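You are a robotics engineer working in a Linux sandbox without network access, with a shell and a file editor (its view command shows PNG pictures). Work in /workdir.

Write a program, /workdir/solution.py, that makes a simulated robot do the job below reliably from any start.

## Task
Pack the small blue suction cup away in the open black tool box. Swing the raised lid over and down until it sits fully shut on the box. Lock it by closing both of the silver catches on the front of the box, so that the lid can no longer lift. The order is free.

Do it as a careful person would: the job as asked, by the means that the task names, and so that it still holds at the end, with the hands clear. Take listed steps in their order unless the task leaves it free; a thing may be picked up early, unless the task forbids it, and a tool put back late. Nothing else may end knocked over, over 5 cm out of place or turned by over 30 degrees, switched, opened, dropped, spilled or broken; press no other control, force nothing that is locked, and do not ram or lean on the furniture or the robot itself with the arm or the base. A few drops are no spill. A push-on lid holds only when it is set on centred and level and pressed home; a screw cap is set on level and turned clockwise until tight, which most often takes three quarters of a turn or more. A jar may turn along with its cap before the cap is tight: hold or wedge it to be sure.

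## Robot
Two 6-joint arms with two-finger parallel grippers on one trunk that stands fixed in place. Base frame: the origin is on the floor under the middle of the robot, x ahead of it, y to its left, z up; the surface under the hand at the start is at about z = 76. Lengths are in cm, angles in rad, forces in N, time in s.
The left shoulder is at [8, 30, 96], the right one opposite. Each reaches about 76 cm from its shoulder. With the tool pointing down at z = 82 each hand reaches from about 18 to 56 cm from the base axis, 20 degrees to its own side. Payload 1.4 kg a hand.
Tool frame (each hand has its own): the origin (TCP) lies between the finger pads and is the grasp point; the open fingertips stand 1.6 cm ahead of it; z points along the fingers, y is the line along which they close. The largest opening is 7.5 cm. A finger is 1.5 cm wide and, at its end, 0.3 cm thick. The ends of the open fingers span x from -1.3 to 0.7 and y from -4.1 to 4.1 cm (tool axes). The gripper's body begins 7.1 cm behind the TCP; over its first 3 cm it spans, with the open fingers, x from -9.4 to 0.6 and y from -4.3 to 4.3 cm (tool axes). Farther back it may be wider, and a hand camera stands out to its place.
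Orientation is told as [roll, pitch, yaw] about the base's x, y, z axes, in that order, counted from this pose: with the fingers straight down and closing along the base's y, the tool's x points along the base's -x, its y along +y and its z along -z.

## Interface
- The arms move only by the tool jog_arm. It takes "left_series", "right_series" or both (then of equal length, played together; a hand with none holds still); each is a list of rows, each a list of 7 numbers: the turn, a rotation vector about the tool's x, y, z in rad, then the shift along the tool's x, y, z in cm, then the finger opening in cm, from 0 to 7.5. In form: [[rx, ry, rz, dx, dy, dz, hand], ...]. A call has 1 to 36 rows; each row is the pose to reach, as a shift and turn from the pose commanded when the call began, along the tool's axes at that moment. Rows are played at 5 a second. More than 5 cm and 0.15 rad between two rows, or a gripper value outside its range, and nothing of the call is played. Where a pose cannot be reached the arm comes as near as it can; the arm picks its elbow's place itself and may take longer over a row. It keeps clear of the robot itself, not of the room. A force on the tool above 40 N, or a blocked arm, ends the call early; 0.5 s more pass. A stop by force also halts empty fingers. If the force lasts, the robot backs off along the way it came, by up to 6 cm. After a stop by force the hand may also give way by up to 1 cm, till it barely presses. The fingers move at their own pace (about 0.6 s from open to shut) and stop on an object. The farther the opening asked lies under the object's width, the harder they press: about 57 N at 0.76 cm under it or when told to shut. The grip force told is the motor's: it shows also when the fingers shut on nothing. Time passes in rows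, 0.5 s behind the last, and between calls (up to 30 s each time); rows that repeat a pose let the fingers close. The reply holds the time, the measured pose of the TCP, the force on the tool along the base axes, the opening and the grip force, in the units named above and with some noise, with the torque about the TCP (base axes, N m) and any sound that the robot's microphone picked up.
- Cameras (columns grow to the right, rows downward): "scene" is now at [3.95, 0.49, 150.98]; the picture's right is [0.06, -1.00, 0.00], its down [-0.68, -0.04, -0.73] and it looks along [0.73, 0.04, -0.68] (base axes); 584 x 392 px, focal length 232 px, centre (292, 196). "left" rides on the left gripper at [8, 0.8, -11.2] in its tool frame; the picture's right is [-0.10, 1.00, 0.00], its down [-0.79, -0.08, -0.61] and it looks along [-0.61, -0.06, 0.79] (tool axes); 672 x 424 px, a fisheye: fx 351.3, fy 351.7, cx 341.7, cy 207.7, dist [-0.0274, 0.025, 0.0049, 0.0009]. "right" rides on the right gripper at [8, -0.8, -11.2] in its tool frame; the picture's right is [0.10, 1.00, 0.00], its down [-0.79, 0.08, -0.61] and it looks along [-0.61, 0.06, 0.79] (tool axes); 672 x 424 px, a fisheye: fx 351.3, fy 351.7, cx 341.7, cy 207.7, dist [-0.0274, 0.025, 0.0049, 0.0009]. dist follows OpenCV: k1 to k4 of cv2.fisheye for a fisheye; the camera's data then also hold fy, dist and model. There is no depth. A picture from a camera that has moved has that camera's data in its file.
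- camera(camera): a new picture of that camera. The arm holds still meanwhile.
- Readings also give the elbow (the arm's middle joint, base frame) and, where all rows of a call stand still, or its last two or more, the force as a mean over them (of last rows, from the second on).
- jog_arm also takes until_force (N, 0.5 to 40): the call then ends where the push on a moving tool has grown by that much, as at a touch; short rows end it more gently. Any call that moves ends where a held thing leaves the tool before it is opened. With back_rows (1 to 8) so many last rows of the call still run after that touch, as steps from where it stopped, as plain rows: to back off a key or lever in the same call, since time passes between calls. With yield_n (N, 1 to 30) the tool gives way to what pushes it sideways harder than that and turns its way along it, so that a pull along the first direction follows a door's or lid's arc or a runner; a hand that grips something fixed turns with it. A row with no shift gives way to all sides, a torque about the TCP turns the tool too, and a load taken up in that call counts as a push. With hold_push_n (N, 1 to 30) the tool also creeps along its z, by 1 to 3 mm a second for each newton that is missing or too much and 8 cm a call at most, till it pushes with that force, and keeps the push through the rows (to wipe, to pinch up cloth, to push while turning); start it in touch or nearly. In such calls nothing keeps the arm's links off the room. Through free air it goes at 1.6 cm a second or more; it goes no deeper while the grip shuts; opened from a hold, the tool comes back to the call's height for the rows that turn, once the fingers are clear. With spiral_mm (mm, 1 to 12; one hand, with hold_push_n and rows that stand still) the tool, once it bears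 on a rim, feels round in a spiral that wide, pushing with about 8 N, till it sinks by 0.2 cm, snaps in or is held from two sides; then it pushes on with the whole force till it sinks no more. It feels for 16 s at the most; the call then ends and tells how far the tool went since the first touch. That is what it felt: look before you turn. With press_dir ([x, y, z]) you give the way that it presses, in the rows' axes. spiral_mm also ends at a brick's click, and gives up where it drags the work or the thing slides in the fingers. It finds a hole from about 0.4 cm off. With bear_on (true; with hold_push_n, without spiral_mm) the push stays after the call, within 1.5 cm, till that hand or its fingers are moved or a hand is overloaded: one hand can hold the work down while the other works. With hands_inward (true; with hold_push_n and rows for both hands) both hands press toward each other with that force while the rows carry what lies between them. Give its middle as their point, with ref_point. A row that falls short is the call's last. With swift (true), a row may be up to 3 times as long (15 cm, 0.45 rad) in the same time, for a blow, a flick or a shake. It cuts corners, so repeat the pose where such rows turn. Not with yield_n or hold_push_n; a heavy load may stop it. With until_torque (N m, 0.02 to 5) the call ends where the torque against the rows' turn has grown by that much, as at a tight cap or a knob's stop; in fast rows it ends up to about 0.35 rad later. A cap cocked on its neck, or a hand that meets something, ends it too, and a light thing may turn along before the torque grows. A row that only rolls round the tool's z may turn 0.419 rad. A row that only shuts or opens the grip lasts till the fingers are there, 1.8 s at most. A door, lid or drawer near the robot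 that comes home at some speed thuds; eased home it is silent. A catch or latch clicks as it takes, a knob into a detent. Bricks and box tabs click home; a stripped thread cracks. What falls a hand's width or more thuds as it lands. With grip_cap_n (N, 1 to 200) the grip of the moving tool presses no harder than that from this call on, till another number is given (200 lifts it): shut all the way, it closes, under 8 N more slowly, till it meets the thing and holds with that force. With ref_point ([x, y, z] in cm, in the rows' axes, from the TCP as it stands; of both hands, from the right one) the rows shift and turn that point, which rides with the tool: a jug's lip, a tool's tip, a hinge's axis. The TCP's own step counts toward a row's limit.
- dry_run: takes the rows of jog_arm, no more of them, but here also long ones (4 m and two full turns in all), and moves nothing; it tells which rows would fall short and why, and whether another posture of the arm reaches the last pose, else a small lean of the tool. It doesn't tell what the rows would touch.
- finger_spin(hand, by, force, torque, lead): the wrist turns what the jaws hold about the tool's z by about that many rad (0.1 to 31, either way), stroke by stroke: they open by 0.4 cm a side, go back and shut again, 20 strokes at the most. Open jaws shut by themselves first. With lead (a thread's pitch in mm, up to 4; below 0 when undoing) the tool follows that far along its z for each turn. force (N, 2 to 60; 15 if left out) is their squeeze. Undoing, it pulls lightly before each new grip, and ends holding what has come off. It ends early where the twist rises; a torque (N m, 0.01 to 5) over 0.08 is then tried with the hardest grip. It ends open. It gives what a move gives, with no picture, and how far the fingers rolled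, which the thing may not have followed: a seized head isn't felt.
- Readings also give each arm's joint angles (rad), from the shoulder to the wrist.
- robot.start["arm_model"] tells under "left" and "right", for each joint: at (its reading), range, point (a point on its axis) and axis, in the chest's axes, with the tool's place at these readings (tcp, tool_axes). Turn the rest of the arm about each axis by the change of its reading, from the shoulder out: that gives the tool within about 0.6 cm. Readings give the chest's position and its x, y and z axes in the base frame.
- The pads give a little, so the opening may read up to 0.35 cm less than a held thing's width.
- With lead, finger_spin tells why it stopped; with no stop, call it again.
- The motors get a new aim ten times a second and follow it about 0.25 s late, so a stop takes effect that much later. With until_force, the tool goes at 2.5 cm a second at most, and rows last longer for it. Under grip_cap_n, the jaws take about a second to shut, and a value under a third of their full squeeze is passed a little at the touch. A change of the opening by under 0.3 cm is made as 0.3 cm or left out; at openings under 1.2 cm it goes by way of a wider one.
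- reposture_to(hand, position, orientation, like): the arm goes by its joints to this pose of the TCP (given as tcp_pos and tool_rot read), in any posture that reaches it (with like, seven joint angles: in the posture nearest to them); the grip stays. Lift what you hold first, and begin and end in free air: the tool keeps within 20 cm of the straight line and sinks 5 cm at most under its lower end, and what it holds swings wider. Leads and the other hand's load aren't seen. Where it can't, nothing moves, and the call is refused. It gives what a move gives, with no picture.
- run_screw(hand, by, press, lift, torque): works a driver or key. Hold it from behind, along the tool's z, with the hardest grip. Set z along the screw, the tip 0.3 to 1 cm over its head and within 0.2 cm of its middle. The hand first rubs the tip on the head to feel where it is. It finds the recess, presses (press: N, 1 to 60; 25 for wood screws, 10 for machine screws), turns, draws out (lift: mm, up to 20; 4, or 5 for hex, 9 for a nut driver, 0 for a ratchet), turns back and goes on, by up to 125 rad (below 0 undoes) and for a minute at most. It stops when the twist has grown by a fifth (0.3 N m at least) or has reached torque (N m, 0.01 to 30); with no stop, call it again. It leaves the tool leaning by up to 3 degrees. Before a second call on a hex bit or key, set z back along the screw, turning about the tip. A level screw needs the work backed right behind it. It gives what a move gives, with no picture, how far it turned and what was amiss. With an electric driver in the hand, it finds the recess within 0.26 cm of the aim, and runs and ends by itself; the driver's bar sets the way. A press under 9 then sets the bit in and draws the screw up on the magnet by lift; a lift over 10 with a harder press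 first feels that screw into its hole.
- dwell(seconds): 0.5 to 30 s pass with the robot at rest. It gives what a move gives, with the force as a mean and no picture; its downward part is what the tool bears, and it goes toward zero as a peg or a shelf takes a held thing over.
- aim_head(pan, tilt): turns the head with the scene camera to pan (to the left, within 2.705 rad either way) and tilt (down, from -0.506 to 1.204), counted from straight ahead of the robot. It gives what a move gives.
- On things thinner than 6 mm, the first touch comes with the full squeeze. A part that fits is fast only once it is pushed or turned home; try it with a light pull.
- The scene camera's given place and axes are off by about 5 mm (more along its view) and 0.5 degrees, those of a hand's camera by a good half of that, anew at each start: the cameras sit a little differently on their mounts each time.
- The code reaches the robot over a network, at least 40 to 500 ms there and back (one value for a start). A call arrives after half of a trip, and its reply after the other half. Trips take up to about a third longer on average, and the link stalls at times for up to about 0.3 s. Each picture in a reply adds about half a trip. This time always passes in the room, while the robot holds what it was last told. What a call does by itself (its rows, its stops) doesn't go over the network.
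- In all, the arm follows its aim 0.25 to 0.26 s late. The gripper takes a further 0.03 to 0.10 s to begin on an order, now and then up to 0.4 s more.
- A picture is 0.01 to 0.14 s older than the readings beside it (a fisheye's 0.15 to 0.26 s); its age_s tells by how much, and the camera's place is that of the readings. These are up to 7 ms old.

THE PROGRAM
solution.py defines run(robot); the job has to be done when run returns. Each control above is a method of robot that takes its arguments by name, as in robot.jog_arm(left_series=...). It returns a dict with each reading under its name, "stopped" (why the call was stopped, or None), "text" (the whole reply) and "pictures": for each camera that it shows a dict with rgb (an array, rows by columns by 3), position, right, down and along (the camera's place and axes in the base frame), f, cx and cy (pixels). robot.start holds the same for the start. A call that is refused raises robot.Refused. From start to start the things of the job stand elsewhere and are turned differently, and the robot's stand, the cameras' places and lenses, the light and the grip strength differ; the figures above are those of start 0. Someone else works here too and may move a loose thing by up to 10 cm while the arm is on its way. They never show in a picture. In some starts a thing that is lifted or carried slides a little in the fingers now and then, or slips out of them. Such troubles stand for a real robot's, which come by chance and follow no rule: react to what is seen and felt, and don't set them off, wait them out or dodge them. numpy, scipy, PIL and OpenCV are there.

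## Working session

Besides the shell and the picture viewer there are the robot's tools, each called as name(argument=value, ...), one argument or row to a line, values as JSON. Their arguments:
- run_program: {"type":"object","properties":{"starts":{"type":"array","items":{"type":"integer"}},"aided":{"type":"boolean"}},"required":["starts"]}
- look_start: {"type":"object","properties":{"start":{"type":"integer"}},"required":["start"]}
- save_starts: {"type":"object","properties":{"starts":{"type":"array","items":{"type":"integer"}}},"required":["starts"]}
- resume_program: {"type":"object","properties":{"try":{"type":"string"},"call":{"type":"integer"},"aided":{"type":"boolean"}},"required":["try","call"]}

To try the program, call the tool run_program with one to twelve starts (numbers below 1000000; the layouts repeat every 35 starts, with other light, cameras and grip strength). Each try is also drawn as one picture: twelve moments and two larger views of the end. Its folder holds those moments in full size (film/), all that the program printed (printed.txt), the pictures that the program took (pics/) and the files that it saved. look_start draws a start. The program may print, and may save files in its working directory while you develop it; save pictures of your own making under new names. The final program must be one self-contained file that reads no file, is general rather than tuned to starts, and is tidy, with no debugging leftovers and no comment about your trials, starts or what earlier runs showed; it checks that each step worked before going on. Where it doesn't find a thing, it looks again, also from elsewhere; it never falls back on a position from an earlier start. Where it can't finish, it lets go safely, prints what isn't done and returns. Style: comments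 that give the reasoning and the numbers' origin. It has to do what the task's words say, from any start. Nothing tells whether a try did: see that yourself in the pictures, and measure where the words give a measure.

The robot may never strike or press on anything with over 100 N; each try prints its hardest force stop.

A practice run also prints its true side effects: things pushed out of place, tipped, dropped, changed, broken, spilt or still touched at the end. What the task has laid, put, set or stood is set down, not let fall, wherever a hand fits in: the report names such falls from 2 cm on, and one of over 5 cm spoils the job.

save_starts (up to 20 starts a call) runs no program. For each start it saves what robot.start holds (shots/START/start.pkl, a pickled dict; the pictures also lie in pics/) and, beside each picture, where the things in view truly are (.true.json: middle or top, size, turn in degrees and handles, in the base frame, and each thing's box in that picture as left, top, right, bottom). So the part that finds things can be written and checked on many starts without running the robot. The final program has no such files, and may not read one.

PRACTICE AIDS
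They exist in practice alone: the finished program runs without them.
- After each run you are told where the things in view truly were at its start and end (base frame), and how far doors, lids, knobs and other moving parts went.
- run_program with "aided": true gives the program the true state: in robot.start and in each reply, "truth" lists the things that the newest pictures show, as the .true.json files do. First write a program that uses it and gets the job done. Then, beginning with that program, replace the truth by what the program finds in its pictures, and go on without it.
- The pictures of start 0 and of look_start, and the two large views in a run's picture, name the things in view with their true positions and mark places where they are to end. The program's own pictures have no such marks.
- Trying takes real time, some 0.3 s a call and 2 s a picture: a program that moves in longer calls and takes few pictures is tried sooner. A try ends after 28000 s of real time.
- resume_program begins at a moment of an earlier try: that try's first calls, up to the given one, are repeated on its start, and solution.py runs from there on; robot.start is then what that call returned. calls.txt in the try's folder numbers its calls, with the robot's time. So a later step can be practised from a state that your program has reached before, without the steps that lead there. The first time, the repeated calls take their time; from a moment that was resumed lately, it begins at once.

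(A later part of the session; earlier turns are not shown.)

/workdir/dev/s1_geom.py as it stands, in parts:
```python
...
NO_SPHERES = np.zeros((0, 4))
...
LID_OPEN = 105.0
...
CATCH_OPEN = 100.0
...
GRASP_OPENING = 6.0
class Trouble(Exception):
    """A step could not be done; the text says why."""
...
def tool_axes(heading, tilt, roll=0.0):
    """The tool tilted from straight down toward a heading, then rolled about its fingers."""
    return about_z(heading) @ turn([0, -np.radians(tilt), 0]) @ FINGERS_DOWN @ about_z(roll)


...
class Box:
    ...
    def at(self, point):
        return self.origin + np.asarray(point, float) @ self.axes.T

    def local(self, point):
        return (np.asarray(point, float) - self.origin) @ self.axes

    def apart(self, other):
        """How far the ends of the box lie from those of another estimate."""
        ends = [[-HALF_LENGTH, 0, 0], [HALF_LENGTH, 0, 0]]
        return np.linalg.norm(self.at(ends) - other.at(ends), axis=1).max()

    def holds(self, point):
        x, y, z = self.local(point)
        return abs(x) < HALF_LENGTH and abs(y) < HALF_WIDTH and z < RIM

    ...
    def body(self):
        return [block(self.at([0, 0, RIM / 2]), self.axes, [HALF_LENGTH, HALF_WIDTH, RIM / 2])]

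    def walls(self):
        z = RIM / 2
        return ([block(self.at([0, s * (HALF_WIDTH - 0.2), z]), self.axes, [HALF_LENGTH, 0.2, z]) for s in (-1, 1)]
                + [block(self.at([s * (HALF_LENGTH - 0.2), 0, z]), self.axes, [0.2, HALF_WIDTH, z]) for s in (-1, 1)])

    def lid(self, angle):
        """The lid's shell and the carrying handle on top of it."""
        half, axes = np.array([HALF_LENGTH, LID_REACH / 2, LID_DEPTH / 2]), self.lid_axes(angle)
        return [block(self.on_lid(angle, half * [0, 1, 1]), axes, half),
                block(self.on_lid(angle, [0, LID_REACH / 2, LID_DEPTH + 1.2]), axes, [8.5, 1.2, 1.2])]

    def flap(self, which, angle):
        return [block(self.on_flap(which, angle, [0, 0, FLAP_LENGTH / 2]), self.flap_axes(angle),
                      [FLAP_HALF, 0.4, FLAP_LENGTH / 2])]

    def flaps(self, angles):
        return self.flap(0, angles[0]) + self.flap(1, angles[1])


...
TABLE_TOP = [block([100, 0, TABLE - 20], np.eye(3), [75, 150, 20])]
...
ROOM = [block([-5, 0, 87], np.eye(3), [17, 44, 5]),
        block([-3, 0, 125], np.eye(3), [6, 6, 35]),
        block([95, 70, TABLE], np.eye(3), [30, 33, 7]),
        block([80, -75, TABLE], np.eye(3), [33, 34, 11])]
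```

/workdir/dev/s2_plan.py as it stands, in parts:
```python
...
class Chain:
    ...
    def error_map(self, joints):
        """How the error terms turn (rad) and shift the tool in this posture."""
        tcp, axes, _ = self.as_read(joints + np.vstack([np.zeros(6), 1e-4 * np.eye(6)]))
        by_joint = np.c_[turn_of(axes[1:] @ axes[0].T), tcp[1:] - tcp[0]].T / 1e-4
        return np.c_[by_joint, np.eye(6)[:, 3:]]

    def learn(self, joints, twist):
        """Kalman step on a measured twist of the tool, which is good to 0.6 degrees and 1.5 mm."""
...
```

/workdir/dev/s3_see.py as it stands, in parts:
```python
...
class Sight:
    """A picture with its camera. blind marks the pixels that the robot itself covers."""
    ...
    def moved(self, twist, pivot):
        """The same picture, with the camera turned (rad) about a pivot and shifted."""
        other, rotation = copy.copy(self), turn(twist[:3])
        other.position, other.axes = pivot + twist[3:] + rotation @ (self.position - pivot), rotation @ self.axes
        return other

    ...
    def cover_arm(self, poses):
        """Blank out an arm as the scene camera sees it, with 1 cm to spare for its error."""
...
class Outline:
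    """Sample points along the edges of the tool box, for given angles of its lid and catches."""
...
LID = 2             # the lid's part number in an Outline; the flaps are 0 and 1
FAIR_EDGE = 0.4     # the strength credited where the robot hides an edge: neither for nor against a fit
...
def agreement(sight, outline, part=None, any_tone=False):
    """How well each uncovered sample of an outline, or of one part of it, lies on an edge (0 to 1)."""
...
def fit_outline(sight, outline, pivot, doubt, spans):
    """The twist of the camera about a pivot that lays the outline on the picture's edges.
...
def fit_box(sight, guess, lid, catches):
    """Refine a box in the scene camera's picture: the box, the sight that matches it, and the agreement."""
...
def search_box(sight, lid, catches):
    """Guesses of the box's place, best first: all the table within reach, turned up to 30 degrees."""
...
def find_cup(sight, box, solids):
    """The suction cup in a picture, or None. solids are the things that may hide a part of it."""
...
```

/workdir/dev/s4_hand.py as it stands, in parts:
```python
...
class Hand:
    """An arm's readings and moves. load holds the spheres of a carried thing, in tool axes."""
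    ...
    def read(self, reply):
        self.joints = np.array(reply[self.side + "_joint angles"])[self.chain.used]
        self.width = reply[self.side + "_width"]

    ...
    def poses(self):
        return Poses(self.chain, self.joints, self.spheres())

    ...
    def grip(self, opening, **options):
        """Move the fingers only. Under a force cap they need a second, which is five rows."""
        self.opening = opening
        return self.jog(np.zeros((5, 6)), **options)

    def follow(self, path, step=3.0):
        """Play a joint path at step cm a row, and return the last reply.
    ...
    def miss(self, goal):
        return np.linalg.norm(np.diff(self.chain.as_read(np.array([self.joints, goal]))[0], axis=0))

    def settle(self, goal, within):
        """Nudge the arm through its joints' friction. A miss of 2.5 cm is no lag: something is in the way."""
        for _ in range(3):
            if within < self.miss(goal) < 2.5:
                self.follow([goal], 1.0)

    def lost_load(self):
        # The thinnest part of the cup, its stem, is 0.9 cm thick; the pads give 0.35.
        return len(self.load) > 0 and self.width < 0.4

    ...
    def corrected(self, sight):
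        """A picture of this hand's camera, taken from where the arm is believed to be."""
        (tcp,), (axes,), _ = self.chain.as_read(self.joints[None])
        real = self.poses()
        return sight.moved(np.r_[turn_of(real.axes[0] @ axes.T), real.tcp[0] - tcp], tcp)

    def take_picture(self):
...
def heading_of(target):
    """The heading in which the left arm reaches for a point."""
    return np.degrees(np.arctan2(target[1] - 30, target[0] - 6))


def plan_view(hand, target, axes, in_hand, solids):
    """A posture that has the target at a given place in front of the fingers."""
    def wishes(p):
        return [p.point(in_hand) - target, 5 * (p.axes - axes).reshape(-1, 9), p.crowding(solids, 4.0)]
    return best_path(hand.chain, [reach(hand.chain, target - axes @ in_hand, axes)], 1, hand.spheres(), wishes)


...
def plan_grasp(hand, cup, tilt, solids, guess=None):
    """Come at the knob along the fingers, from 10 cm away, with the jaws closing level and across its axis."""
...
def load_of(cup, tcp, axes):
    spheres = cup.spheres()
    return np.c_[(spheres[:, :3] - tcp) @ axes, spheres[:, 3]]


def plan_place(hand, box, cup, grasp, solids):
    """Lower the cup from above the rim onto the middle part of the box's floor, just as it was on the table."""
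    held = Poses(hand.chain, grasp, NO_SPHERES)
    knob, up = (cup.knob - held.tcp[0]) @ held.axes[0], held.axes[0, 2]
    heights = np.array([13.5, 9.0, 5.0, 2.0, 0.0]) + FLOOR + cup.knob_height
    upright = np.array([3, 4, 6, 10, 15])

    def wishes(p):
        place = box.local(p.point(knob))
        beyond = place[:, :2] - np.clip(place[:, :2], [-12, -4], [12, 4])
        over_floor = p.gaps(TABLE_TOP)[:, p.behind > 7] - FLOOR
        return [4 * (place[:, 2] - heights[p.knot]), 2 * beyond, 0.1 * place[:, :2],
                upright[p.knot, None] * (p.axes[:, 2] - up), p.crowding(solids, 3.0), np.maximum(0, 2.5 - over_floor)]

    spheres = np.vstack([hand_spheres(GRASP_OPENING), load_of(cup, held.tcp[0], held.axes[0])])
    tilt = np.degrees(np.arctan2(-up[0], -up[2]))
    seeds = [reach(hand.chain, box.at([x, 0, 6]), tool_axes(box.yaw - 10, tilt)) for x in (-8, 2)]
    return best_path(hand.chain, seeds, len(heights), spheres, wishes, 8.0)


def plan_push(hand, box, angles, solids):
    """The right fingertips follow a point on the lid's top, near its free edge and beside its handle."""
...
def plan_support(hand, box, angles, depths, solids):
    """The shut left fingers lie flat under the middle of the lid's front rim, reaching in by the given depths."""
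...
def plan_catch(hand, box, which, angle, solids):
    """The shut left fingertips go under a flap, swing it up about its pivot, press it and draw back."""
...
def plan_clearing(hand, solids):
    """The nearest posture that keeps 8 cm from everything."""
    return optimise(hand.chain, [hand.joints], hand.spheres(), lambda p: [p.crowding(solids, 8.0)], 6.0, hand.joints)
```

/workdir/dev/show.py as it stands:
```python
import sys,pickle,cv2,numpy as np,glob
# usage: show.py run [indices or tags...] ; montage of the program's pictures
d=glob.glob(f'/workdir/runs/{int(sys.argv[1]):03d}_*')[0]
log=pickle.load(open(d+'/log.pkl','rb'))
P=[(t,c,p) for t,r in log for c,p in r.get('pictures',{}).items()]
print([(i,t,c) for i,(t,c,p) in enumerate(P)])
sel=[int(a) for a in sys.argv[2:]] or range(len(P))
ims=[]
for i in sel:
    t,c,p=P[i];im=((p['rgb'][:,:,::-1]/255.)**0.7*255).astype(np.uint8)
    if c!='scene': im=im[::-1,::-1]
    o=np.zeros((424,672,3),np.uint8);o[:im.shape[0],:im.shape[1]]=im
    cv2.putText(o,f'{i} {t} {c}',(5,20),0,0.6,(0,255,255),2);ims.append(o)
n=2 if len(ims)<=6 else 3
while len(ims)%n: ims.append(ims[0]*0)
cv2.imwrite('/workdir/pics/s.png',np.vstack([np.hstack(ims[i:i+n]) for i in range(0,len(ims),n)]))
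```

```bash
cd /workdir/dev; cat > s5_job.py <<'EOF'
# ---------------------------------------------------------------------------
# The job
# ---------------------------------------------------------------------------

# Head aims (pan, tilt in rad): the middle of the table, then each side of it.
HEAD_AIMS = [(0.0, 0.85), (0.4, 0.8), (-0.4, 0.8)]
# Views of the left hand: a point in the box's frame, and the tool's heading and tilt.
BOX_VIEW = ([-2, 12, 10], -45, 40)
SEARCH_VIEWS = [([-4, 22, 4], -20, 30), ([-3, 0, 6], -30, 25), ([-12, 14, 4], -80, 45),
                ([10, 14, 4], -55, 50), ([-8, 34, 4], 20, 25), ([-24, 10, 4], -80, 25)]
# The lid's centre of mass passes over its hinge at about 68 degrees; from there on it falls by
# itself. So the left fingers wait at 62, and the right ones push well past that as the left give way.
PUSH_ANGLES = np.array([128.0, 115, 105, 95, 85, 78, 71, 64, 57])
SUPPORT_ANGLES = np.array([62.0, 62, 55, 48, 40, 30, 20, 12, 6, 3, 1.5, 1.5, 1.5, 1.5, 1.5])
SUPPORT_DEPTHS = np.array([-4.0] + [2.5] * 9 + [2, 1, -1, -2.5, -6])
# An outline that lies on its object agrees by 0.65 to 0.85, a misplaced one by 0.5 or less.
GOOD_FIT = 0.6


class Job:
    """The steps of the job, and what is known about the things on the table."""

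    def __init__(self, robot):
        self.robot, self.left, self.right = robot, Hand(robot, "left"), Hand(robot, "right")
        self.box, self.cup = None, None
        self.lid, self.catches = LID_OPEN, [CATCH_OPEN, CATCH_OPEN]
        self.to_do = ["pack the suction cup", "shut the lid", "close the near catch", "close the far catch"]

    def box_solids(self):
        return (self.box.walls() if self.lid > 20 else self.box.body()) + self.box.lid(self.lid) + self.box.flaps(self.catches)

    def around(self, hand):
        """The obstacles of a hand, but for the table and the cup."""
        return self.box_solids() + ROOM + (self.right if hand is self.left else self.left).solids()

    def travel(self, hand, goal):
        cup = self.cup.solids() if self.cup and not len(hand.load) else []
        hand.travel(goal, self.around(hand) + TABLE_TOP + cup)

    # -- Looking ------------------------------------------------------------

    def survey(self):
        """Find the box anew with the scene camera, as someone may have moved it. Returns the matched picture."""
        for pan, tilt in HEAD_AIMS:
            reply = self.robot.aim_head(pan=pan, tilt=tilt)
            sight = Sight(self.robot.camera(camera="scene")["pictures"]["scene"])
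            for hand in (self.left, self.right):
                hand.read(reply)
                sight.cover_arm(hand.poses())
            guesses = search_box(sight, self.lid, self.catches) + ([self.box] if self.box else [])
            box, matched, fit = max((fit_box(sight, guess, self.lid, self.catches) for guess in guesses),
                                    key=lambda result: (result[2] - FAIR_EDGE).sum())
            dbg('survey', box.origin[:2], box.yaw, len(fit), fit.mean(), self.box and box.apart(self.box))
            if len(fit) > 60 and fit.mean() > GOOD_FIT:
                # The left arm is matched to the estimate in use, so a change within this fit's noise is left out.
                if self.box is None or box.apart(self.box) > 1.5:
                    self.box = box
                    self.left.chain.doubt[6:8, 6:8] += np.eye(2)
                return matched
        raise Trouble("the tool box is not to be seen")

    def look(self):
        """A picture from the left hand, and whether the box showed well enough in it to measure the arm's error."""
        hand = self.left
        picture = hand.take_picture()
        sight, tcp = hand.corrected(picture), hand.poses().tcp[0]
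        slopes = hand.chain.error_map(hand.joints)
        doubt = slopes @ hand.chain.doubt @ slopes.T + np.diag([0.02] * 3 + [0.4] * 3) ** 2
        outline = Outline(self.box, self.lid, self.catches)
        twist = fit_outline(sight, outline, tcp, doubt, (45, 20, 10, 6))
        fit = agreement(sight.moved(twist, tcp), outline)
        matched = len(fit) > 50 and fit.mean() > GOOD_FIT
        dbg('look', np.degrees(twist[:3]), twist[3:], len(fit), len(fit) and fit.mean())
        if matched:
            hand.chain.learn(hand.joints, twist)
        return hand.corrected(picture), matched

    def go_to_view(self, point, heading, tilt):
        """Bring a point of the box's frame to the middle of the left camera's picture, 30 cm from the lens."""
        path, _ = plan_view(self.left, self.box.at(point), tool_axes(self.box.yaw + heading, tilt),
                            np.array([-5.0, 0, 17]), self.around(self.left) + TABLE_TOP)
        self.travel(self.left, path[0])

    def match_arm(self):
        """Measure the left arm's error against the front of the box."""
        point, heading, tilt = BOX_VIEW
        for swing in (0, -15, 15):
            self.go_to_view(point, heading + swing, tilt)
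            sight, matched = self.look()
            if matched:
                return sight
            self.survey()
        raise Trouble("the left hand's camera cannot make out the tool box")

    def angle_seen(self, sight, part, angles):
        """The angle at which the lid or a flap fits a picture best, and how well."""
        def fit_at(angle):
            catches = [angle if which == part else known for which, known in enumerate(self.catches)]
            return agreement(sight, Outline(self.box, angle if part == LID else self.lid, catches), part, part != LID)
        angle, fit = max(((float(angle), fit_at(float(angle))) for angle in angles), key=lambda entry: (entry[1] - FAIR_EDGE).sum())
        dbg('angle', part, angle, len(fit), len(fit) and fit.mean())
        return angle, fit.mean() if len(fit) > 8 else 0.0

    def cup_in(self, sight):
        cup = find_cup(sight, self.box, self.box_solids())
        dbg('cup', cup and (cup.knob, cup.heading))
        return cup

    def search_cup(self):
        """Find the cup with the left hand's camera, beginning where the scene camera points."""
        self.cup = self.cup_in(self.survey())
        views = [(self.box.local(self.cup.knob), heading_of(self.cup.knob) - 15, 35)] if self.cup else []
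        cup = self.cup_in(self.match_arm())
        for view in views + SEARCH_VIEWS:
            if cup is None:
                self.go_to_view(*view)
                cup = self.cup_in(self.look()[0])
        if cup is None:
            raise Trouble("the suction cup is not to be seen")
        self.cup = cup

    # -- The cup ------------------------------------------------------------

    def pack_cup(self):
        # The right hand waits behind the lid, out of the left one's way and of the cameras' view.
        self.cup = self.cup_in(self.survey())
        self.park_right()
        for _ in range(8):
            self.search_cup()
            if self.box.holds(self.cup.knob) or (self.pick_cup() and self.place_cup()):
                self.cup = None
                return
        raise Trouble("the suction cup would not go into the box")

    def park_right(self):
        path, _ = plan_push(self.right, self.box, PUSH_ANGLES, self.box.body() + ROOM + TABLE_TOP)
        self.travel(self.right, path[0])
        self.right.grip(0.0, grip_cap_n=20)
        return path

    def pick_cup(self):
        """Take the cup by its knob. False if it was not where expected or did not come along."""
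        hand, solids = self.left, self.around(self.left)
        plans = []
        # The grasp's tilt must also suit the way down into the box. Beyond 50 degrees the camera would touch the table.
        for tilt in (0, 15, 30, 40, 50):
            path, cost = plan_grasp(hand, self.cup, tilt, solids)
            plans.append((cost + plan_place(hand, self.box, self.cup, path[-1], solids)[1], cost, tilt, path))
        _, cost, tilt, path = min(plans, key=lambda plan: plan[0])
        dbg('grasp plan', tilt, cost)
        if cost > 30:
            raise Trouble("the suction cup is out of the hand's reach")
        hand.opening = GRASP_OPENING
        self.travel(hand, path[0])
        # Look from 10 and from 3.5 cm. If the cup has been moved, the grasp is planned afresh.
        for knot, way_on, slack in ((0, slice(1, 3), 2.5), (2, slice(3, 4), 1.5)):
            cup = self.cup_in(self.look()[0])
            if cup is None or np.linalg.norm(cup.knob - self.cup.knob) > slack:
                hand.follow(path[knot::-1], 1.5)
                return False
            self.cup = cup
            path, _ = plan_grasp(hand, cup, tilt, solids, path)
            hand.follow(path[way_on], 1.0)
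            hand.settle(path[way_on][-1], 0.2)
        self.grasp = hand.joints
        dbg('grasp')
        # 25 N is far more than its weight needs, and leaves a reserve against slipping.
        hand.grip(0.0, grip_cap_n=25)
        held = hand.poses()
        hand.load = load_of(self.cup, held.tcp[0], held.axes[0])
        if hand.lost_load():
            self.let_go()
        hand.follow(path[-2::-1], 1.5)
        dbg('lifted', hand.width)
        if hand.lost_load():
            self.let_go()
        return len(hand.load) > 0

    def let_go(self):
        self.left.load = NO_SPHERES
        self.left.grip(GRASP_OPENING)

    def place_cup(self):
        """Stand the held cup in the box. True once it is seen in there."""
        hand = self.left
        self.survey()
        path, cost = plan_place(hand, self.box, self.cup, self.grasp, self.around(hand))
        dbg('place plan', cost)
        self.travel(hand, path[0])
        if not hand.lost_load():
            hand.follow(path[1:-1], 1.5)
            hand.follow(path[-1:], 0.6)
            hand.settle(path[-1], 0.4)
            dbg('placed')
            self.let_go()
            hand.follow(path[-2::-1], 1.5)
        else:
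            self.let_go()
        self.cup = self.cup_in(self.look()[0])
        return self.cup is not None and self.box.holds(self.cup.knob)

    # -- The lid ------------------------------------------------------------

    def shut_lid(self):
        for _ in range(3):
            self.survey()
            self.left.opening = 0.0
            self.match_arm()
            self.lower_lid()
            self.lid = 0.0
            self.lid, _ = self.angle_seen(self.survey(), LID, np.arange(0, LID_OPEN + 1, 5))
            if self.lid < 10:
                self.lid = 0.0
                return
        raise Trouble("the lid would not come down")

    def lower_lid(self):
        """The right hand tips the lid onto the left fingers, which let it down and slide out from under it."""
        left, right = self.left, self.right
        push = self.park_right()
        support, cost = plan_support(left, self.box, SUPPORT_ANGLES, SUPPORT_DEPTHS, self.box.flaps(self.catches) + ROOM + TABLE_TOP)
        dbg('support plan', cost)
        self.travel(left, support[0])
        self.look()
        support, cost = plan_support(left, self.box, SUPPORT_ANGLES, SUPPORT_DEPTHS, self.box.flaps(self.catches) + ROOM + TABLE_TOP)
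        left.follow(support[1:2], 1.5)
        left.settle(support[1], 0.3)
        right.follow(push[1:-2], 1.0)
        right.follow(push[-2:-1], 0.5)
        dbg('pushed')
        left.follow(support[2:4], 1.0)
        right.follow(push[-1:], 0.5)
        dbg('tipped')
        left.follow(support[4:8], 1.0)
        left.follow(support[8:11], 0.6)
        dbg('low')
        left.follow(support[11:13], 0.4)
        left.follow(support[13:], 1.5)
        right.follow(push[-2::-1])
        dbg('down')

    # -- The catches --------------------------------------------------------

    def close_catch(self, which):
        hand = self.left
        for _ in range(4):
            path = self.catch_path(which)
            self.travel(hand, path[-1])
            if not self.look()[1]:
                self.survey()
                self.match_arm()
            path = self.catch_path(which)
            self.travel(hand, path[0])
            hand.follow(path[1:3], 1.0)
            hand.settle(path[2], 0.3)
            clicked = False
            for stretch in (path[3:5], path[5:7], path[7:9], path[9:11], path[11:12]):
                if not clicked:
                    clicked = "click" in hand.follow(stretch, 0.5)["text"]
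                    dbg('swing', clicked, hand.miss(stretch[-1]))
            hand.follow(path[-1:], 1.5)
            before, self.catches[which] = self.catches[which], 0.0
            sight, matched = self.look()
            angle, fit = self.angle_seen(sight, which, np.arange(15, CATCH_OPEN + 1, 5))
            if clicked:
                return
            self.catches[which] = angle if fit > GOOD_FIT else before
        raise Trouble("a catch would not close")

    def catch_path(self, which):
        solids = self.box.flap(1 - which, self.catches[1 - which]) + ROOM + TABLE_TOP + self.right.solids()
        path, cost = plan_catch(self.left, self.box, which, self.catches[which], solids)
        dbg('catch plan', cost)
        return path

    def clear_hands(self):
        for hand in (self.left, self.right):
            self.travel(hand, plan_clearing(hand, self.around(hand) + TABLE_TOP)[0][0])


def run(robot):
    job = Job(robot)
    try:
        for step in (job.pack_cup, job.shut_lid, lambda: job.close_catch(0), lambda: job.close_catch(1)):
            step()
            job.to_do.pop(0)
    except (Trouble, robot.Refused) as trouble:
        print(f"Stopped: {trouble}. Not done: {', '.join(job.to_do)}.")
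    job.clear_hands()
EOF
cat > dbg2.py <<'EOF'


import pickle
LOG=[];STATE={'v':VERBOSE,'T':{}}
np.set_printoptions(suppress=True,linewidth=200,precision=2)
def fmt(a):
    if isinstance(a,(float,np.floating)):return f'{a:.2f}'
    if isinstance(a,tuple):return '('+' '.join(map(fmt,a))+')'
    return str(a)
def truth():
    T=STATE['T']
    return ' '.join(str(T[k].get('now',T[k]['centre'])).replace(' ','') if k in T else '-' for k in('tool box','suction cup','tool box lid','tool box right catch','tool box left catch')) if T else ''
def dbg(*a):
    line=f"{STATE.get('n',0)} "+' '.join(map(fmt,a))+(' | '+truth() if len(a)<4 and STATE['T'] else '')
    LOG.append(('note',{'note':line}));open('notes.txt','a').write(line+'\n')
    if STATE['v']:print(line)
class Logged:
    def __init__(s,robot):
        s._r=robot;s.start=robot.start;s.Refused=robot.Refused;LOG.append(('start',robot.start));STATE['n']=0
    def __getattr__(s,name):
        f=getattr(s._r,name)
        def call(**kw):
            r=f(**kw);STATE['n']+=1;LOG.append((str(STATE['n']),r))
            if 'truth' in r:STATE['T'].update({x['name']:x for x in r['truth']})
            ex=[l for l in r['text'].split('\n') if l and not l.startswith(('left_','right_','clock','chest','head','left joints','right joints'))]
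            if name=='jog_arm' and (ex or r['stopped']):dbg('  !',r['stopped'] or '',ex,'','')
            return r
        return call
real_run=run
def run(robot):
    try:real_run(Logged(robot))
    finally:
        dbg('end');pickle.dump(LOG,open('log.pkl','wb'))
EOF
cat > mk.sh <<'EOF'
cd /workdir/dev; (cat s1_geom.py s2_plan.py s3_see.py s4_hand.py s5_job.py; echo "VERBOSE=${1:-0}"; cat dbg2.py) > ../solution.py; python -c "import ast;ast.parse(open('/workdir/solution.py').read())"
EOF
sed -i 's/upright = np.array(\[3, 4, 6, 10, 15\])/upright = np.array([3, 4, 5, 7, 10])/' s4_hand.py; sh mk.sh 1
```

```text
(no output)
```

run_program(
  starts=[0],
  aided=true,
)

```text
start 0: the program ran to its end; ended at 164 s after 97 calls; force stops 0; side effects: none; picture: runs/010_start0/film.png
truly, at the start (base frame, cm): suction cup middle [56.0, 18.9, 78.1], turned -9.0 degrees; tool box middle [58.5, -2.9, 82.1], turned -178.0 degrees; tool box lid middle [59.2, -20.3, 97.9], turned to 105.0 degrees (shut 0.0, open 105.0); tool box left catch middle [69.1, 11.4, 85.4], turned to 100.0 degrees (shut 0.0, open 100.0); tool box right catch middle [46.7, 10.5, 85.4], turned to 100.0 degrees (shut 0.0, open 100.0); picture frame strut middle [57.5, -57.6, 79.8], turned to 0.0 degrees (shut -88.0, open 0.0); picture frame middle [65.3, -57.6, 81.8], turned 90.0 degrees
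truly, at the end (base frame, cm): tool box middle [58.2, -2.6, 82.2], turned -177.0 degrees; tool box lid middle [58.2, -2.3, 92.6], turned to -0.0 degrees (shut 0.0, open 105.0); tool box left catch middle [68.7, 9.3, 88.6], turned to 0.0 degrees (shut 0.0, open 100.0); tool box right catch middle [46.3, 8.0, 88.6], turned to 0.0 degrees (shut 0.0, open 100.0); inner frame middle [93.4, -0.8, 76.6], turned -1.0 degrees; back cover middle [93.9, -0.5, 76.1], turned 0.0 degrees; picture frame strut middle [57.5, -57.6, 79.8], turned to 0.0 degrees (shut -88.0, open 0.0); screwdriver swivel cap middle [91.6, -7.5, 77.0], turned to -0.0 degrees (shut 0.0, open 360.0); picture frame middle [65.3, -57.6, 81.8], turned 90.0 degrees; precision screwdriver middle [88.6, -12.8, 77.0], turned 60.0 degrees; pry tool middle [97.4, -11.0, 76.3], turned 54.0 degrees
truly, parts that move: tool box lid turns from 0 (shut) to 105 (open) degrees: 105 at the start, -0 to 105 on the way, -0 at the end; tool box left catch turns from 0 (shut) to 100 (open) degrees: 100 at the start, -0 to 100 on the way, 0 at the end; tool box right catch turns from 0 (shut) to 100 (open) degrees: 100 at the start, -0 to 100 on the way, 0 at the end; picture frame strut turns from -88 (shut) to 0 (open) degrees: 0 at the start, 0 to 0 on the way, 0 at the end; screwdriver swivel cap turns from 0 (shut) to 360 (open) degrees: -0 at the start, -0 to -0 on the way, -0 at the end; sprung arm of the tweezers turns from 4 (shut) to 0 (open) degrees: 4.2 at the start, 4.2 to 4.2 on the way, 4.2 at the end
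100.0
27 placed | [58.5,-2.9,82.2] [57.0,-3.7,78.5] 105.0 100.0 100.0
31 look [-2.94 -0.13 -0.62] [-0.91  0.67 -1.03] 127 0.55
31 cup None | [58.5,-2.9,82.2] [57.0,-3.7,78.5] 105.0 100.0 100.0
33 survey [59.17 -2.58] 2.72 283 0.75 0.24
33 cup None | [58.5,-2.9,82.2] [57.0,-3.7,78.5] 105.0 100.0 100.0
36 look [-0.73  0.28 -0.76] [-0.64 -0.03 -0.14] 242 0.76
36 cup None | [58.5,-2.9,82.2] [57.0,-3.7,78.5] 105.0 100.0 100.0
39 look [ 0.18 -0.07 -0.27] [-0.15 -0.24  0.15] 250 0.78
39 cup None | [58.5,-2.9,82.2] [57.0,-3.7,78.5] 105.0 100.0 100.0
42 look [ 0.07 -0.07 -0.11] [-0.01 -0.23 -0.22] 235 0.63
42 cup ([58.08 -3.43 79.77] None) | [58.5,-2.9,82.2] [57.0,-3.7,78.5] 105.0 100.0 100.0
44 survey [59.18 -2.52] 2.77 254 0.76 0.20
47 look [-0.15 -0.18  0.09] [ 0.14  0.19 -0.05] 264 0.77
49 support plan 3.10 | [58.5,-2.9,82.2] [57.0,-3.7,78.5] 105.0 100.0 100.0
52 look [ 0.46 -0.32  0.45] [-0.38 -0.41 -0.46] 174 0.71
55 pushed | [58.5,-2.9,82.2] [57.0,-3.7,78.5] 65.0 100.0 100.0
57 tipped | [58.5,-2.9,82.2] [57.0,-3.7,78.5] 51.6 100.0 100.0
59 low | [58.5,-2.9,82.2] [57.0,-3.7,78.5] 3.5 100.0 100.0
61   !  ['heard: thud']  
62 down | [58.2,-2.6,82.2] [56.7,-3.4,78.5] -0.0 100.0 100.0
64 survey [58.71 -2.24] 3.58 241 0.73 0.73
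64 angle 2 0.00 101 0.69
64 catch plan 5.01 | [58.2,-2.6,82.2] [56.7,-3.4,78.5] -0.0 100.0 100.0
68 look [ 1.88  0.11 -1.07] [ 1.62 -0.23  0.96] 82 0.72
68 catch plan 5.33 | [58.2,-2.6,82.2] [56.7,-3.4,78.5] -0.0 100.0 100.0
73 swing False 0.33 | [58.2,-2.6,82.2] [56.7,-3.4,78.5] -0.0 84.8 100.0
74 swing False 0.21 | [58.2,-2.6,82.2] [56.7,-3.4,78.5] -0.0 60.4 100.0
75 swing False 0.39 | [58.2,-2.6,82.2] [56.7,-3.4,78.5] -0.0 35.8 100.0
76   !  ['heard: click']  
76 swing True 0.29 | [58.2,-2.6,82.2] [56.7,-3.4,78.5] -0.0 -0.0 100.0
79 look [ 0.04  0.37 -0.24] [-1.06 -0.03 -0.74] 111 0.60
79 angle 0 20.00 27 0.35
79 catch plan 3.56 | [58.2,-2.6,82.2] [56.7,-3.4,78.5] -0.0 0.0 100.0
83 look [ 1.26  0.09 -0.82] [ 0.14 -0.05 -0.39] 89 0.76
83 catch plan 3.55 | [58.2,-2.6,82.2] [56.7,-3.4,78.5] -0.0 0.0 100.0
89 swing False 0.46 | [58.2,-2.6,82.2] [56.7,-3.4,78.5] -0.0 0.0 84.1
90 swing False 0.69 | [58.2,-2.6,82.2] [56.7,-3.4,78.5] -0.0 0.0 70.8
91 swing False 0.58 | [58.2,-2.6,82.2] [56.7,-3.4,78.5] -0.0 0.0 35.7
92   !  ['heard: click']  
92 swing True 0.69 | [58.2,-2.6,82.2] [56.7,-3.4,78.5] -0.0 0.0 -0.0
95 look [ 0.27 -0.31  0.36] [-0.23 -0.04 -0.34] 81 0.70
95 angle 1 15.00 18 0.46
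97 end | [58.2,-2.6,82.2] [56.7,-3.4,78.5] -0.0 0.0 0.0
```

```bash
cd /workdir/runs; grep -c thud 009*/printed.txt; grep -h " low " 009_start0/printed.txt | cut -c1-200; head -32 010_start0/notes.txt | cut -c1-150; ls 010_start0 010_start0/pics | head -60; cd ../dev; python show.py 10 3 4 6 7 8 9
```

```text
009_start0/printed.txt:0
009_start10/printed.txt:0
009_start13/printed.txt:1
009_start19/printed.txt:0
009_start33/printed.txt:0
009_start5/printed.txt:1
32 low 59.3 l8 [57.1, -0.52, 103.6] F[4.4, -0.5, 1.2] w0.0 [58.5, -2.9, 82.2] [56.0, 18.9, 78.1] 50.1 100.0 100.0  
33 low 61.0 r5 [44.63, -10.73, 106.5] F[-3.3, 0.4, -0.9] w0.0 [58.5, -2.9, 82.2] [56.0, 18.9, 78.1] 50.1 100.0 100.0  
34 low 67.8 l31 [60.88, 7.85, 88.96] F[-5.5, -1.7, 1.6] w0.0 [58.5, -2.9, 82.2] [56.0, 18.9, 78.1] 2.6 100.0 100.0  
36 low 71.2 l13 [60.02, 13.03, 88.47] F[2.1, 0.3, -1.5] w0.0 [58.4, -2.4, 82.2] [56.0, 18.9, 78.1] -0.0 100.0 100.0  
38 low dwell [58.4, -2.4, 82.2] [56.0, 18.9, 78.1] -0.0 100.0 100.0 
2 survey [59.25 -2.38] 2.61 378 0.77 None
2 cup ([56.43 19.11 79.8 ] None) | [58.5,-2.9,82.1] [56.0,18.9,78.1] 105.0 100.0 100.0
6 survey [59.14 -2.66] 2.59 384 0.77 0.31
6 cup ([56.37 18.91 79.8 ] None) | [58.5,-2.9,82.1] [56.0,18.9,78.1] 105.0 100.0 100.0
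9 look [ 1.03 -0.28  1.6 ] [0.05 1.42 0.05] 253 0.77
9 cup ([57.15 19.28 79.21] None) | [58.5,-2.9,82.1] [56.0,18.9,78.1] 105.0 100.0 100.0
9 grasp plan 40 0.21 | [58.5,-2.9,82.1] [56.0,18.9,78.1] 105.0 100.0 100.0
12 look [0.45 0.11 0.66] [-0.04 -0.25  0.29] 114 0.67
12 cup ([55.89 19.56 80.  ] None) | [58.5,-2.9,82.1] [56.0,18.9,78.1] 105.0 100.0 100.0
18 look [ 0.25  0.54 -0.56] [ 0.77  0.31 -0.12] 57 0.69
18 cup ([56.49 19.52 79.97] None) | [58.5,-2.9,82.1] [56.0,18.9,78.1] 105.0 100.0 100.0
20 grasp | [58.5,-2.9,82.1] [56.0,18.9,78.1] 105.0 100.0 100.0
22 lifted 1.32 | [58.5,-2.9,82.1] [54.9,24.7,85.3] 105.0 100.0 100.0
24 survey [59.23 -2.53] 2.55 384 0.77 0.17
24 place plan 1.24 | [58.5,-2.9,82.1] [54.9,24.7,85.3] 105.0 100.0 100.0
27 placed | [58.5,-2.9,82.2] [57.0,-3.7,78.5] 105.0 100.0 100.0
31 look [-2.94 -0.13 -0.62] [-0.91  0.67 -1.03] 127 0.55
31 cup None | [58.5,-2.9,82.2] [57.0,-3.7,78.5] 105.0 100.0 100.0
33 survey [59.17 -2.58] 2.72 283 0.75 0.24
33 cup None | [58.5,-2.9,82.2] [57.0,-3.7,78.5] 105.0 100.0 100.0
36 look [-0.73  0.28 -0.76] [-0.64 -0.03 -0.14] 242 0.76
36 cup None | [58.5,-2.9,82.2] [57.0,-3.7,78.5] 105.0 100.0 100.0
39 look [ 0.18 -0.07 -0.27] [-0.15 -0.24  0.15] 250 0.78
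39 cup None | [58.5,-2.9,82.2] [57.0,-3.7,78.5] 105.0 100.0 100.0
42 look [ 0.07 -0.07 -0.11] [-0.01 -0.23 -0.22] 235 0.63
42 cup ([58.08 -3.43 79.77] None) | [58.5,-2.9,82.2] [57.0,-3.7,78.5] 105.0 100.0 100.0
44 survey [59.18 -2.52] 2.77 254 0.76 0.20
47 look [-0.15 -0.18  0.09] [ 0.14  0.19 -0.05] 264 0.77
49 support plan 3.10 | [58.5,-2.9,82.2] [57.0,-3.7,78.5] 105.0 100.0 100.0
52 look [ 0.46 -0.32  0.45] [-0.38 -0.41 -0.46] 174 0.71
55 pushed | [58.5,-2.9,82.2] [57.0,-3.7,78.5] 65.0 100.0 100.0
57 tipped | [58.5,-2.9,82.2] [57.0,-3.7,78.5] 51.6 100.0 100.0
010_start0:
calls.txt
film
film.png
log.pkl
notes.txt
pics
printed.txt
solution.py

010_start0/pics:
000_left.json
000_left.png
000_right.json
000_right.png
000_scene.json
000_scene.png
002_scene.json
002_scene.png
007_scene.json
007_scene.png
011_left.json
011_left.png
014_left.json
014_left.png
021_left.json
021_left.png
029_scene.json
029_scene.png
038_left.json
038_left.png
041_scene.json
041_scene.png
045_left.json
045_left.png
048_left.json
048_left.png
052_left.json
052_left.png
054_scene.json
054_scene.png
057_left.json
057_left.png
064_left.json
064_left.png
080_scene.json
080_scene.png
085_left.json
085_left.png
098_left.json
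098_left.png
103_left.json
103_left.png
117_left.json
117_left.png
[(0, 'start', 'scene'), (1, 'start', 'right'), (2, 'start', 'left'), (3, '2', 'scene'), (4, '6', 'scene'), (5, '9', 'left'), (6, '12', 'left'), (7, '18', 'left'), (8, '24', 'scene'), (9, '31', 'left'), (10, '33', 'scene'), (11, '36', 'left'), (12, '39', 'left'), (13, '42', 'left'), (14, '44', 'scene'), (15, '47', 'left'), (16, '52', 'left'), (17, '64', 'scene'), (18, '68', 'left'), (19, '79', 'left'), (20, '83', 'left'), (21, '95', 'left')]
```

View /workdir/pics/s.png

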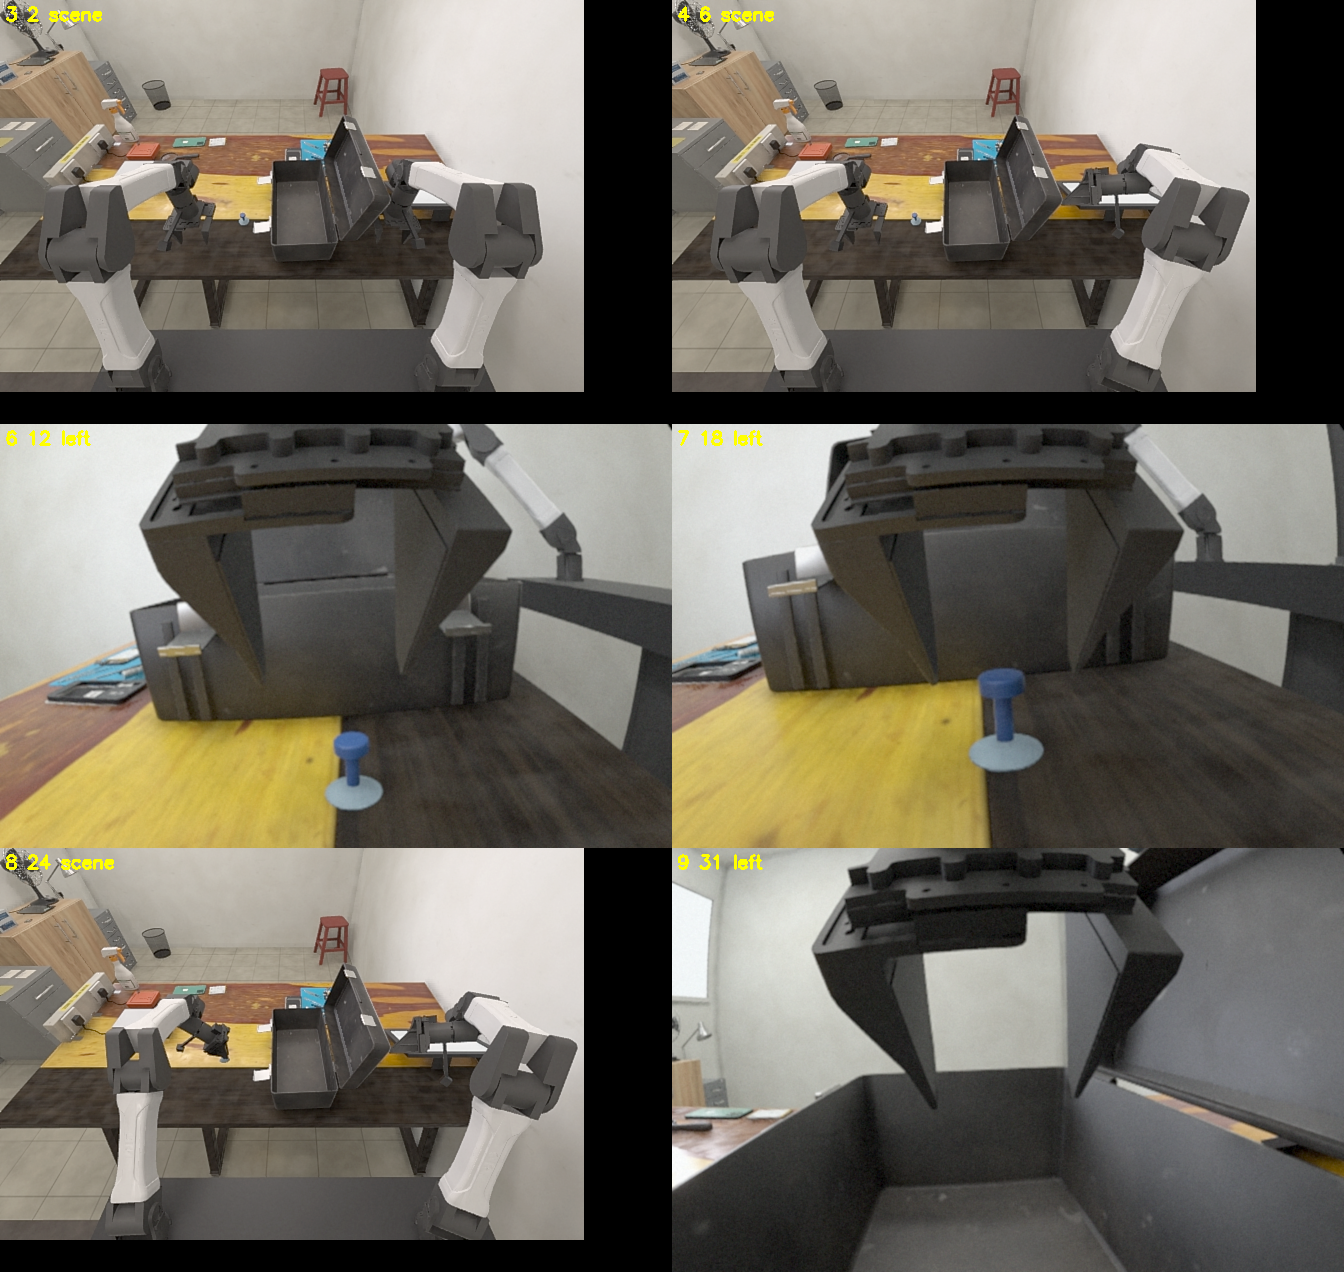

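```bash
cd /workdir/dev; python - <<'EOF'
s=open('s5_job.py').read()
s=s.replace('''        dbg('lifted', hand.width)
''','''        dbg('lifted', hand.width, dbg_pic(hand))
''')
s=s.replace('''            self.let_go()
            hand.follow(path[-2::-1], 1.5)
        else:
            self.let_go()
        self.cup = self.cup_in(self.look()[0])
        return''','''            self.let_go()
            hand.follow(path[-2:1:-1], 1.5)
            self.cup = self.cup_in(hand.corrected(hand.take_picture()))
            hand.follow(path[1::-1], 1.5)
        else:
            self.let_go()
            return False
        return''')
open('s5_job.py','w').write(s)
open('dbg2.py','a').write('''def dbg_pic(hand):
    if STATE['v']:hand.robot.camera(camera=hand.side)
''')
EOF
sh mk.sh 1; sed -i 's/    if STATE\[.v.\]:print(line)/    if STATE["v"]>1:print(line)/' dbg2.py; sh mk.sh 1
```

```text
(no output)
```

run_program(
  starts=[9,6,12,33],
  aided=true,
)

```text
start 9: the program ran to its end; ended at 201 s after 117 calls; force stops 0; side effects: none; picture: runs/011_start9/film.png
truly, at the start (base frame, cm): suction cup middle [44.9, 9.4, 78.1], turned -153.0 degrees; tool box middle [52.0, -5.0, 82.1], turned -180.0 degrees; tool box lid middle [52.0, -22.4, 97.9], turned to 105.0 degrees (shut 0.0, open 105.0); tool box left catch middle [63.2, 8.8, 85.4], turned to 100.0 degrees (shut 0.0, open 100.0); tool box right catch middle [40.8, 8.8, 85.4], turned to 100.0 degrees (shut 0.0, open 100.0); picture frame strut middle [52.5, -67.6, 79.8], turned to 0.0 degrees (shut -88.0, open 0.0); picture frame middle [60.3, -67.6, 81.8], turned 90.0 degrees; warming plate middle [73.5, 55.0, 79.4], turned 90.0 degrees
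truly, at the end (base frame, cm): suction cup middle [44.9, 9.4, 78.1], turned -153.0 degrees; tool box middle [52.0, -5.0, 82.1], turned -180.0 degrees; tool box lid middle [52.0, -22.4, 97.9], turned to 105.0 degrees (shut 0.0, open 105.0); tool box left catch middle [63.2, 8.8, 85.4], turned to 100.0 degrees (shut 0.0, open 100.0); tool box right catch middle [40.8, 8.8, 85.4], turned to 100.0 degrees (shut 0.0, open 100.0); picture frame strut middle [52.5, -67.6, 79.8], turned to 0.0 degrees (shut -88.0, open 0.0); warming plate middle [73.5, 55.0, 79.4], turned 90.0 degrees; picture frame middle [60.3, -67.6, 81.8], turned 90.0 degrees
truly, parts that move: tool box lid turns from 0 (shut) to 105 (open) degrees: 105 at the start, 105 to 105 on the way, 105 at the end; tool box left catch turns from 0 (shut) to 100 (open) degrees: 100 at the start, 100 to 100 on the way, 100 at the end; tool box right catch turns from 0 (shut) to 100 (open) degrees: 100 at the start, 100 to 100 on the way, 100 at the end; picture frame strut turns from -88 (shut) to 0 (open) degrees: 0 at the start, 0 to 0 on the way, 0 at the end
Stopped: the suction cup would not go into the box. Not done: pack the suction cup, shut the lid, close the near catch, close the far catch.

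start 6: the program ran to its end; ended at 142 s after 87 calls; force stops 0; side effects: none; picture: runs/011_start6/film.png
truly, at the start (base frame, cm): suction cup middle [54.0, 18.7, 78.1], turned 81.0 degrees; tool box middle [57.6, -18.2, 82.1], turned -180.0 degrees; tool box lid middle [57.7, -35.6, 97.9], turned to 105.0 degrees (shut 0.0, open 105.0); tool box left catch middle [68.7, -4.3, 85.4], turned to 100.0 degrees (shut 0.0, open 100.0); tool box right catch middle [46.3, -4.4, 85.4], turned to 100.0 degrees (shut 0.0, open 100.0); warming plate middle [78.5, 50.0, 79.4], turned 90.0 degrees
truly, at the end (base frame, cm): tool box middle [57.5, -18.0, 82.2], turned -179.0 degrees; tool box lid middle [57.5, -17.6, 92.6], turned to -0.0 degrees (shut 0.0, open 105.0); tool box left catch middle [68.6, -6.6, 88.6], turned to 0.0 degrees (shut 0.0, open 100.0); tool box right catch middle [46.2, -6.9, 88.6], turned to 0.0 degrees (shut 0.0, open 100.0); inner frame middle [93.4, -15.8, 76.6], turned -1.0 degrees; back cover middle [93.9, -15.5, 76.1], turned 0.0 degrees; screwdriver swivel cap middle [91.6, -22.5, 77.0], turned to -0.0 degrees (shut 0.0, open 360.0); precision screwdriver middle [88.6, -27.8, 77.0], turned 60.0 degrees; picture frame middle [65.3, -72.6, 81.8], turned 90.0 degrees; pry tool middle [97.4, -26.0, 76.3], turned 54.0 degrees; cleaning brush middle [91.2, -31.7, 77.2], turned 63.0 degrees
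truly, parts that move: tool box lid turns from 0 (shut) to 105 (open) degrees: 105 at the start, -0 to 105 on the way, -0 at the end; tool box left catch turns from 0 (shut) to 100 (open) degrees: 100 at the start, 0 to 100 on the way, 0 at the end; tool box right catch turns from 0 (shut) to 100 (open) degrees: 100 at the start, -0 to 100 on the way, 0 at the end; picture frame strut turns from -88 (shut) to 0 (open) degrees: 0 at the start, 0 to 0 on the way, 0 at the end; screwdriver swivel cap turns from 0 (shut) to 360 (open) degrees: -0 at the start, -0 to -0 on the way, -0 at the end; sprung arm of the tweezers turns from 4 (shut) to 0 (open) degrees: 4.2 at the start, 4.2 to 4.2 on the way, 4.2 at the end

start 12: the program crashed; ended at 79 s after 46 calls; force stops 0; side effects: tool box was pushed out of place; tool box is still touched; tool box catch left is still touched; picture: runs/011_start12/film.png
truly, at the start (base frame, cm): suction cup middle [60.6, 13.2, 78.1], turned -61.0 degrees; tool box middle [49.4, -3.0, 82.1], turned -178.0 degrees; tool box lid middle [50.0, -20.4, 97.9], turned to 105.0 degrees (shut 0.0, open 105.0); tool box left catch middle [60.1, 11.2, 85.4], turned to 100.0 degrees (shut 0.0, open 100.0); tool box right catch middle [37.7, 10.5, 85.4], turned to 100.0 degrees (shut 0.0, open 100.0); picture frame strut middle [57.5, -67.6, 79.8], turned to 0.0 degrees (shut -88.0, open 0.0)
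truly, at the end (base frame, cm): suction cup middle [60.8, 19.3, 77.4], turned 7.0 degrees; tool box middle [57.2, -13.0, 86.7], turned -103.0 degrees; tool box lid middle [80.0, -18.1, 89.5], turned to 105.0 degrees (shut 0.0, open 105.0); tool box left catch middle [50.4, 0.0, 97.3], turned to 100.0 degrees (shut 0.0, open 100.0); tool box right catch middle [45.5, -21.9, 97.3], turned to 100.0 degrees (shut 0.0, open 100.0)
truly, parts that move: tool box lid turns from 0 (shut) to 105 (open) degrees: 105 at the start, 105 to 105 on the way, 105 at the end; tool box left catch turns from 0 (shut) to 100 (open) degrees: 100 at the start, 90.9 to 100 on the way, 100 at the end; tool box right catch turns from 0 (shut) to 100 (open) degrees: 100 at the start, 100 to 100 on the way, 100 at the end; picture frame strut turns from -88 (shut) to 0 (open) degrees: 0 at the start, 0 to 0 on the way, 0 at the end; screwdriver swivel cap turns from 0 (shut) to 360 (open) degrees: -0 at the start, -0 to -0 on the way, -0 at the end
Stopped: the left arm is held up on its way. Not done: pack the suction cup, shut the lid, close the near catch, close the far catch.
Traceback (most recent call last):
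  File "solution.py", line 1231, in run
    try:real_run(Logged(robot))
        ~~~~~~~~^^^^^^^^^^^^^^^
  File "solution.py", line 1199, in run
    job.clear_hands()
    ~~~~~~~~~~~~~~~^^
  File "solution.py", line 1188, in clear_hands
    self.travel(hand, plan_clearing(hand, self.around(hand) + TABLE_TOP)[0][0])
    ~~~~~~~~~~~^^^^^^^^^^^^^^^^^^^^^^^^^^^^^^^^^^^^^^^^^^^^^^^^^^^^^^^^^^^^^^^^
  File "solution.py", line 946, in travel
    hand.travel(goal, self.around(hand) + TABLE_TOP + cup)
    ~~~~~~~~~~~^^^^^^^^^^^^^^^^^^^^^^^^^^^^^^^^^^^^^^^^^^^
  File "solution.py", line 772, in travel
    raise Trouble(f"the {self.side} arm is held up on its way")
<run_path>.Trouble: the left arm is held up on its way

start 33: the program ran to its end; ended at 188 s after 105 calls; force stops 0; side effects: none; picture: runs/011_start33/film.png
truly, at the start (base frame, cm): suction cup middle [49.3, 28.6, 78.1], turned 166.0 degrees; tool box middle [58.4, -5.7, 82.1], turned 176.0 degrees; tool box lid middle [57.1, -23.1, 97.9], turned to 105.0 degrees (shut 0.0, open 105.0); tool box left catch middle [70.6, 7.3, 85.4], turned to 100.0 degrees (shut 0.0, open 100.0); tool box right catch middle [48.3, 8.9, 85.4], turned to 100.0 degrees (shut 0.0, open 100.0); picture frame strut middle [57.5, -67.6, 79.8], turned to 0.0 degrees (shut -88.0, open 0.0)
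truly, at the end (base frame, cm): tool box middle [58.4, -5.5, 82.2], turned 176.0 degrees; tool box lid middle [58.4, -5.2, 92.6], turned to -0.0 degrees (shut 0.0, open 105.0); tool box left catch middle [70.3, 4.9, 88.6], turned to 0.1 degrees (shut 0.0, open 100.0); tool box right catch middle [48.0, 6.5, 88.6], turned to 0.0 degrees (shut 0.0, open 100.0); inner frame middle [93.4, -10.8, 76.6], turned -1.0 degrees; back cover middle [93.9, -10.5, 76.1], turned 0.0 degrees; screwdriver swivel cap middle [91.6, -17.5, 77.0], turned to -0.0 degrees (shut 0.0, open 360.0); swollen battery middle [107.5, 29.9, 76.4], turned 98.0 degrees; warming plate middle [78.5, 55.0, 79.4], turned 90.0 degrees; precision screwdriver middle [88.6, -22.8, 77.0], turned 60.0 degrees; magnifying glass middle [94.5, 46.0, 76.9], turned 98.0 degrees; picture frame strut middle [57.5, -67.6, 79.8], turned to 0.0 degrees (shut -88.0, open 0.0)
truly, parts that move: tool box lid turns from 0 (shut) to 105 (open) degrees: 105 at the start, -0 to 105 on the way, -0 at the end; tool box left catch turns from 0 (shut) to 100 (open) degrees: 100 at the start, 0.1 to 100 on the way, 0.1 at the end; tool box right catch turns from 0 (shut) to 100 (open) degrees: 100 at the start, 0 to 100 on the way, 0 at the end; picture frame strut turns from -88 (shut) to 0 (open) degrees: 0 at the start, 0 to 0 on the way, 0 at the end; screwdriver swivel cap turns from 0 (shut) to 360 (open) degrees: -0 at the start, -0 to -0 on the way, -0 at the end
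```

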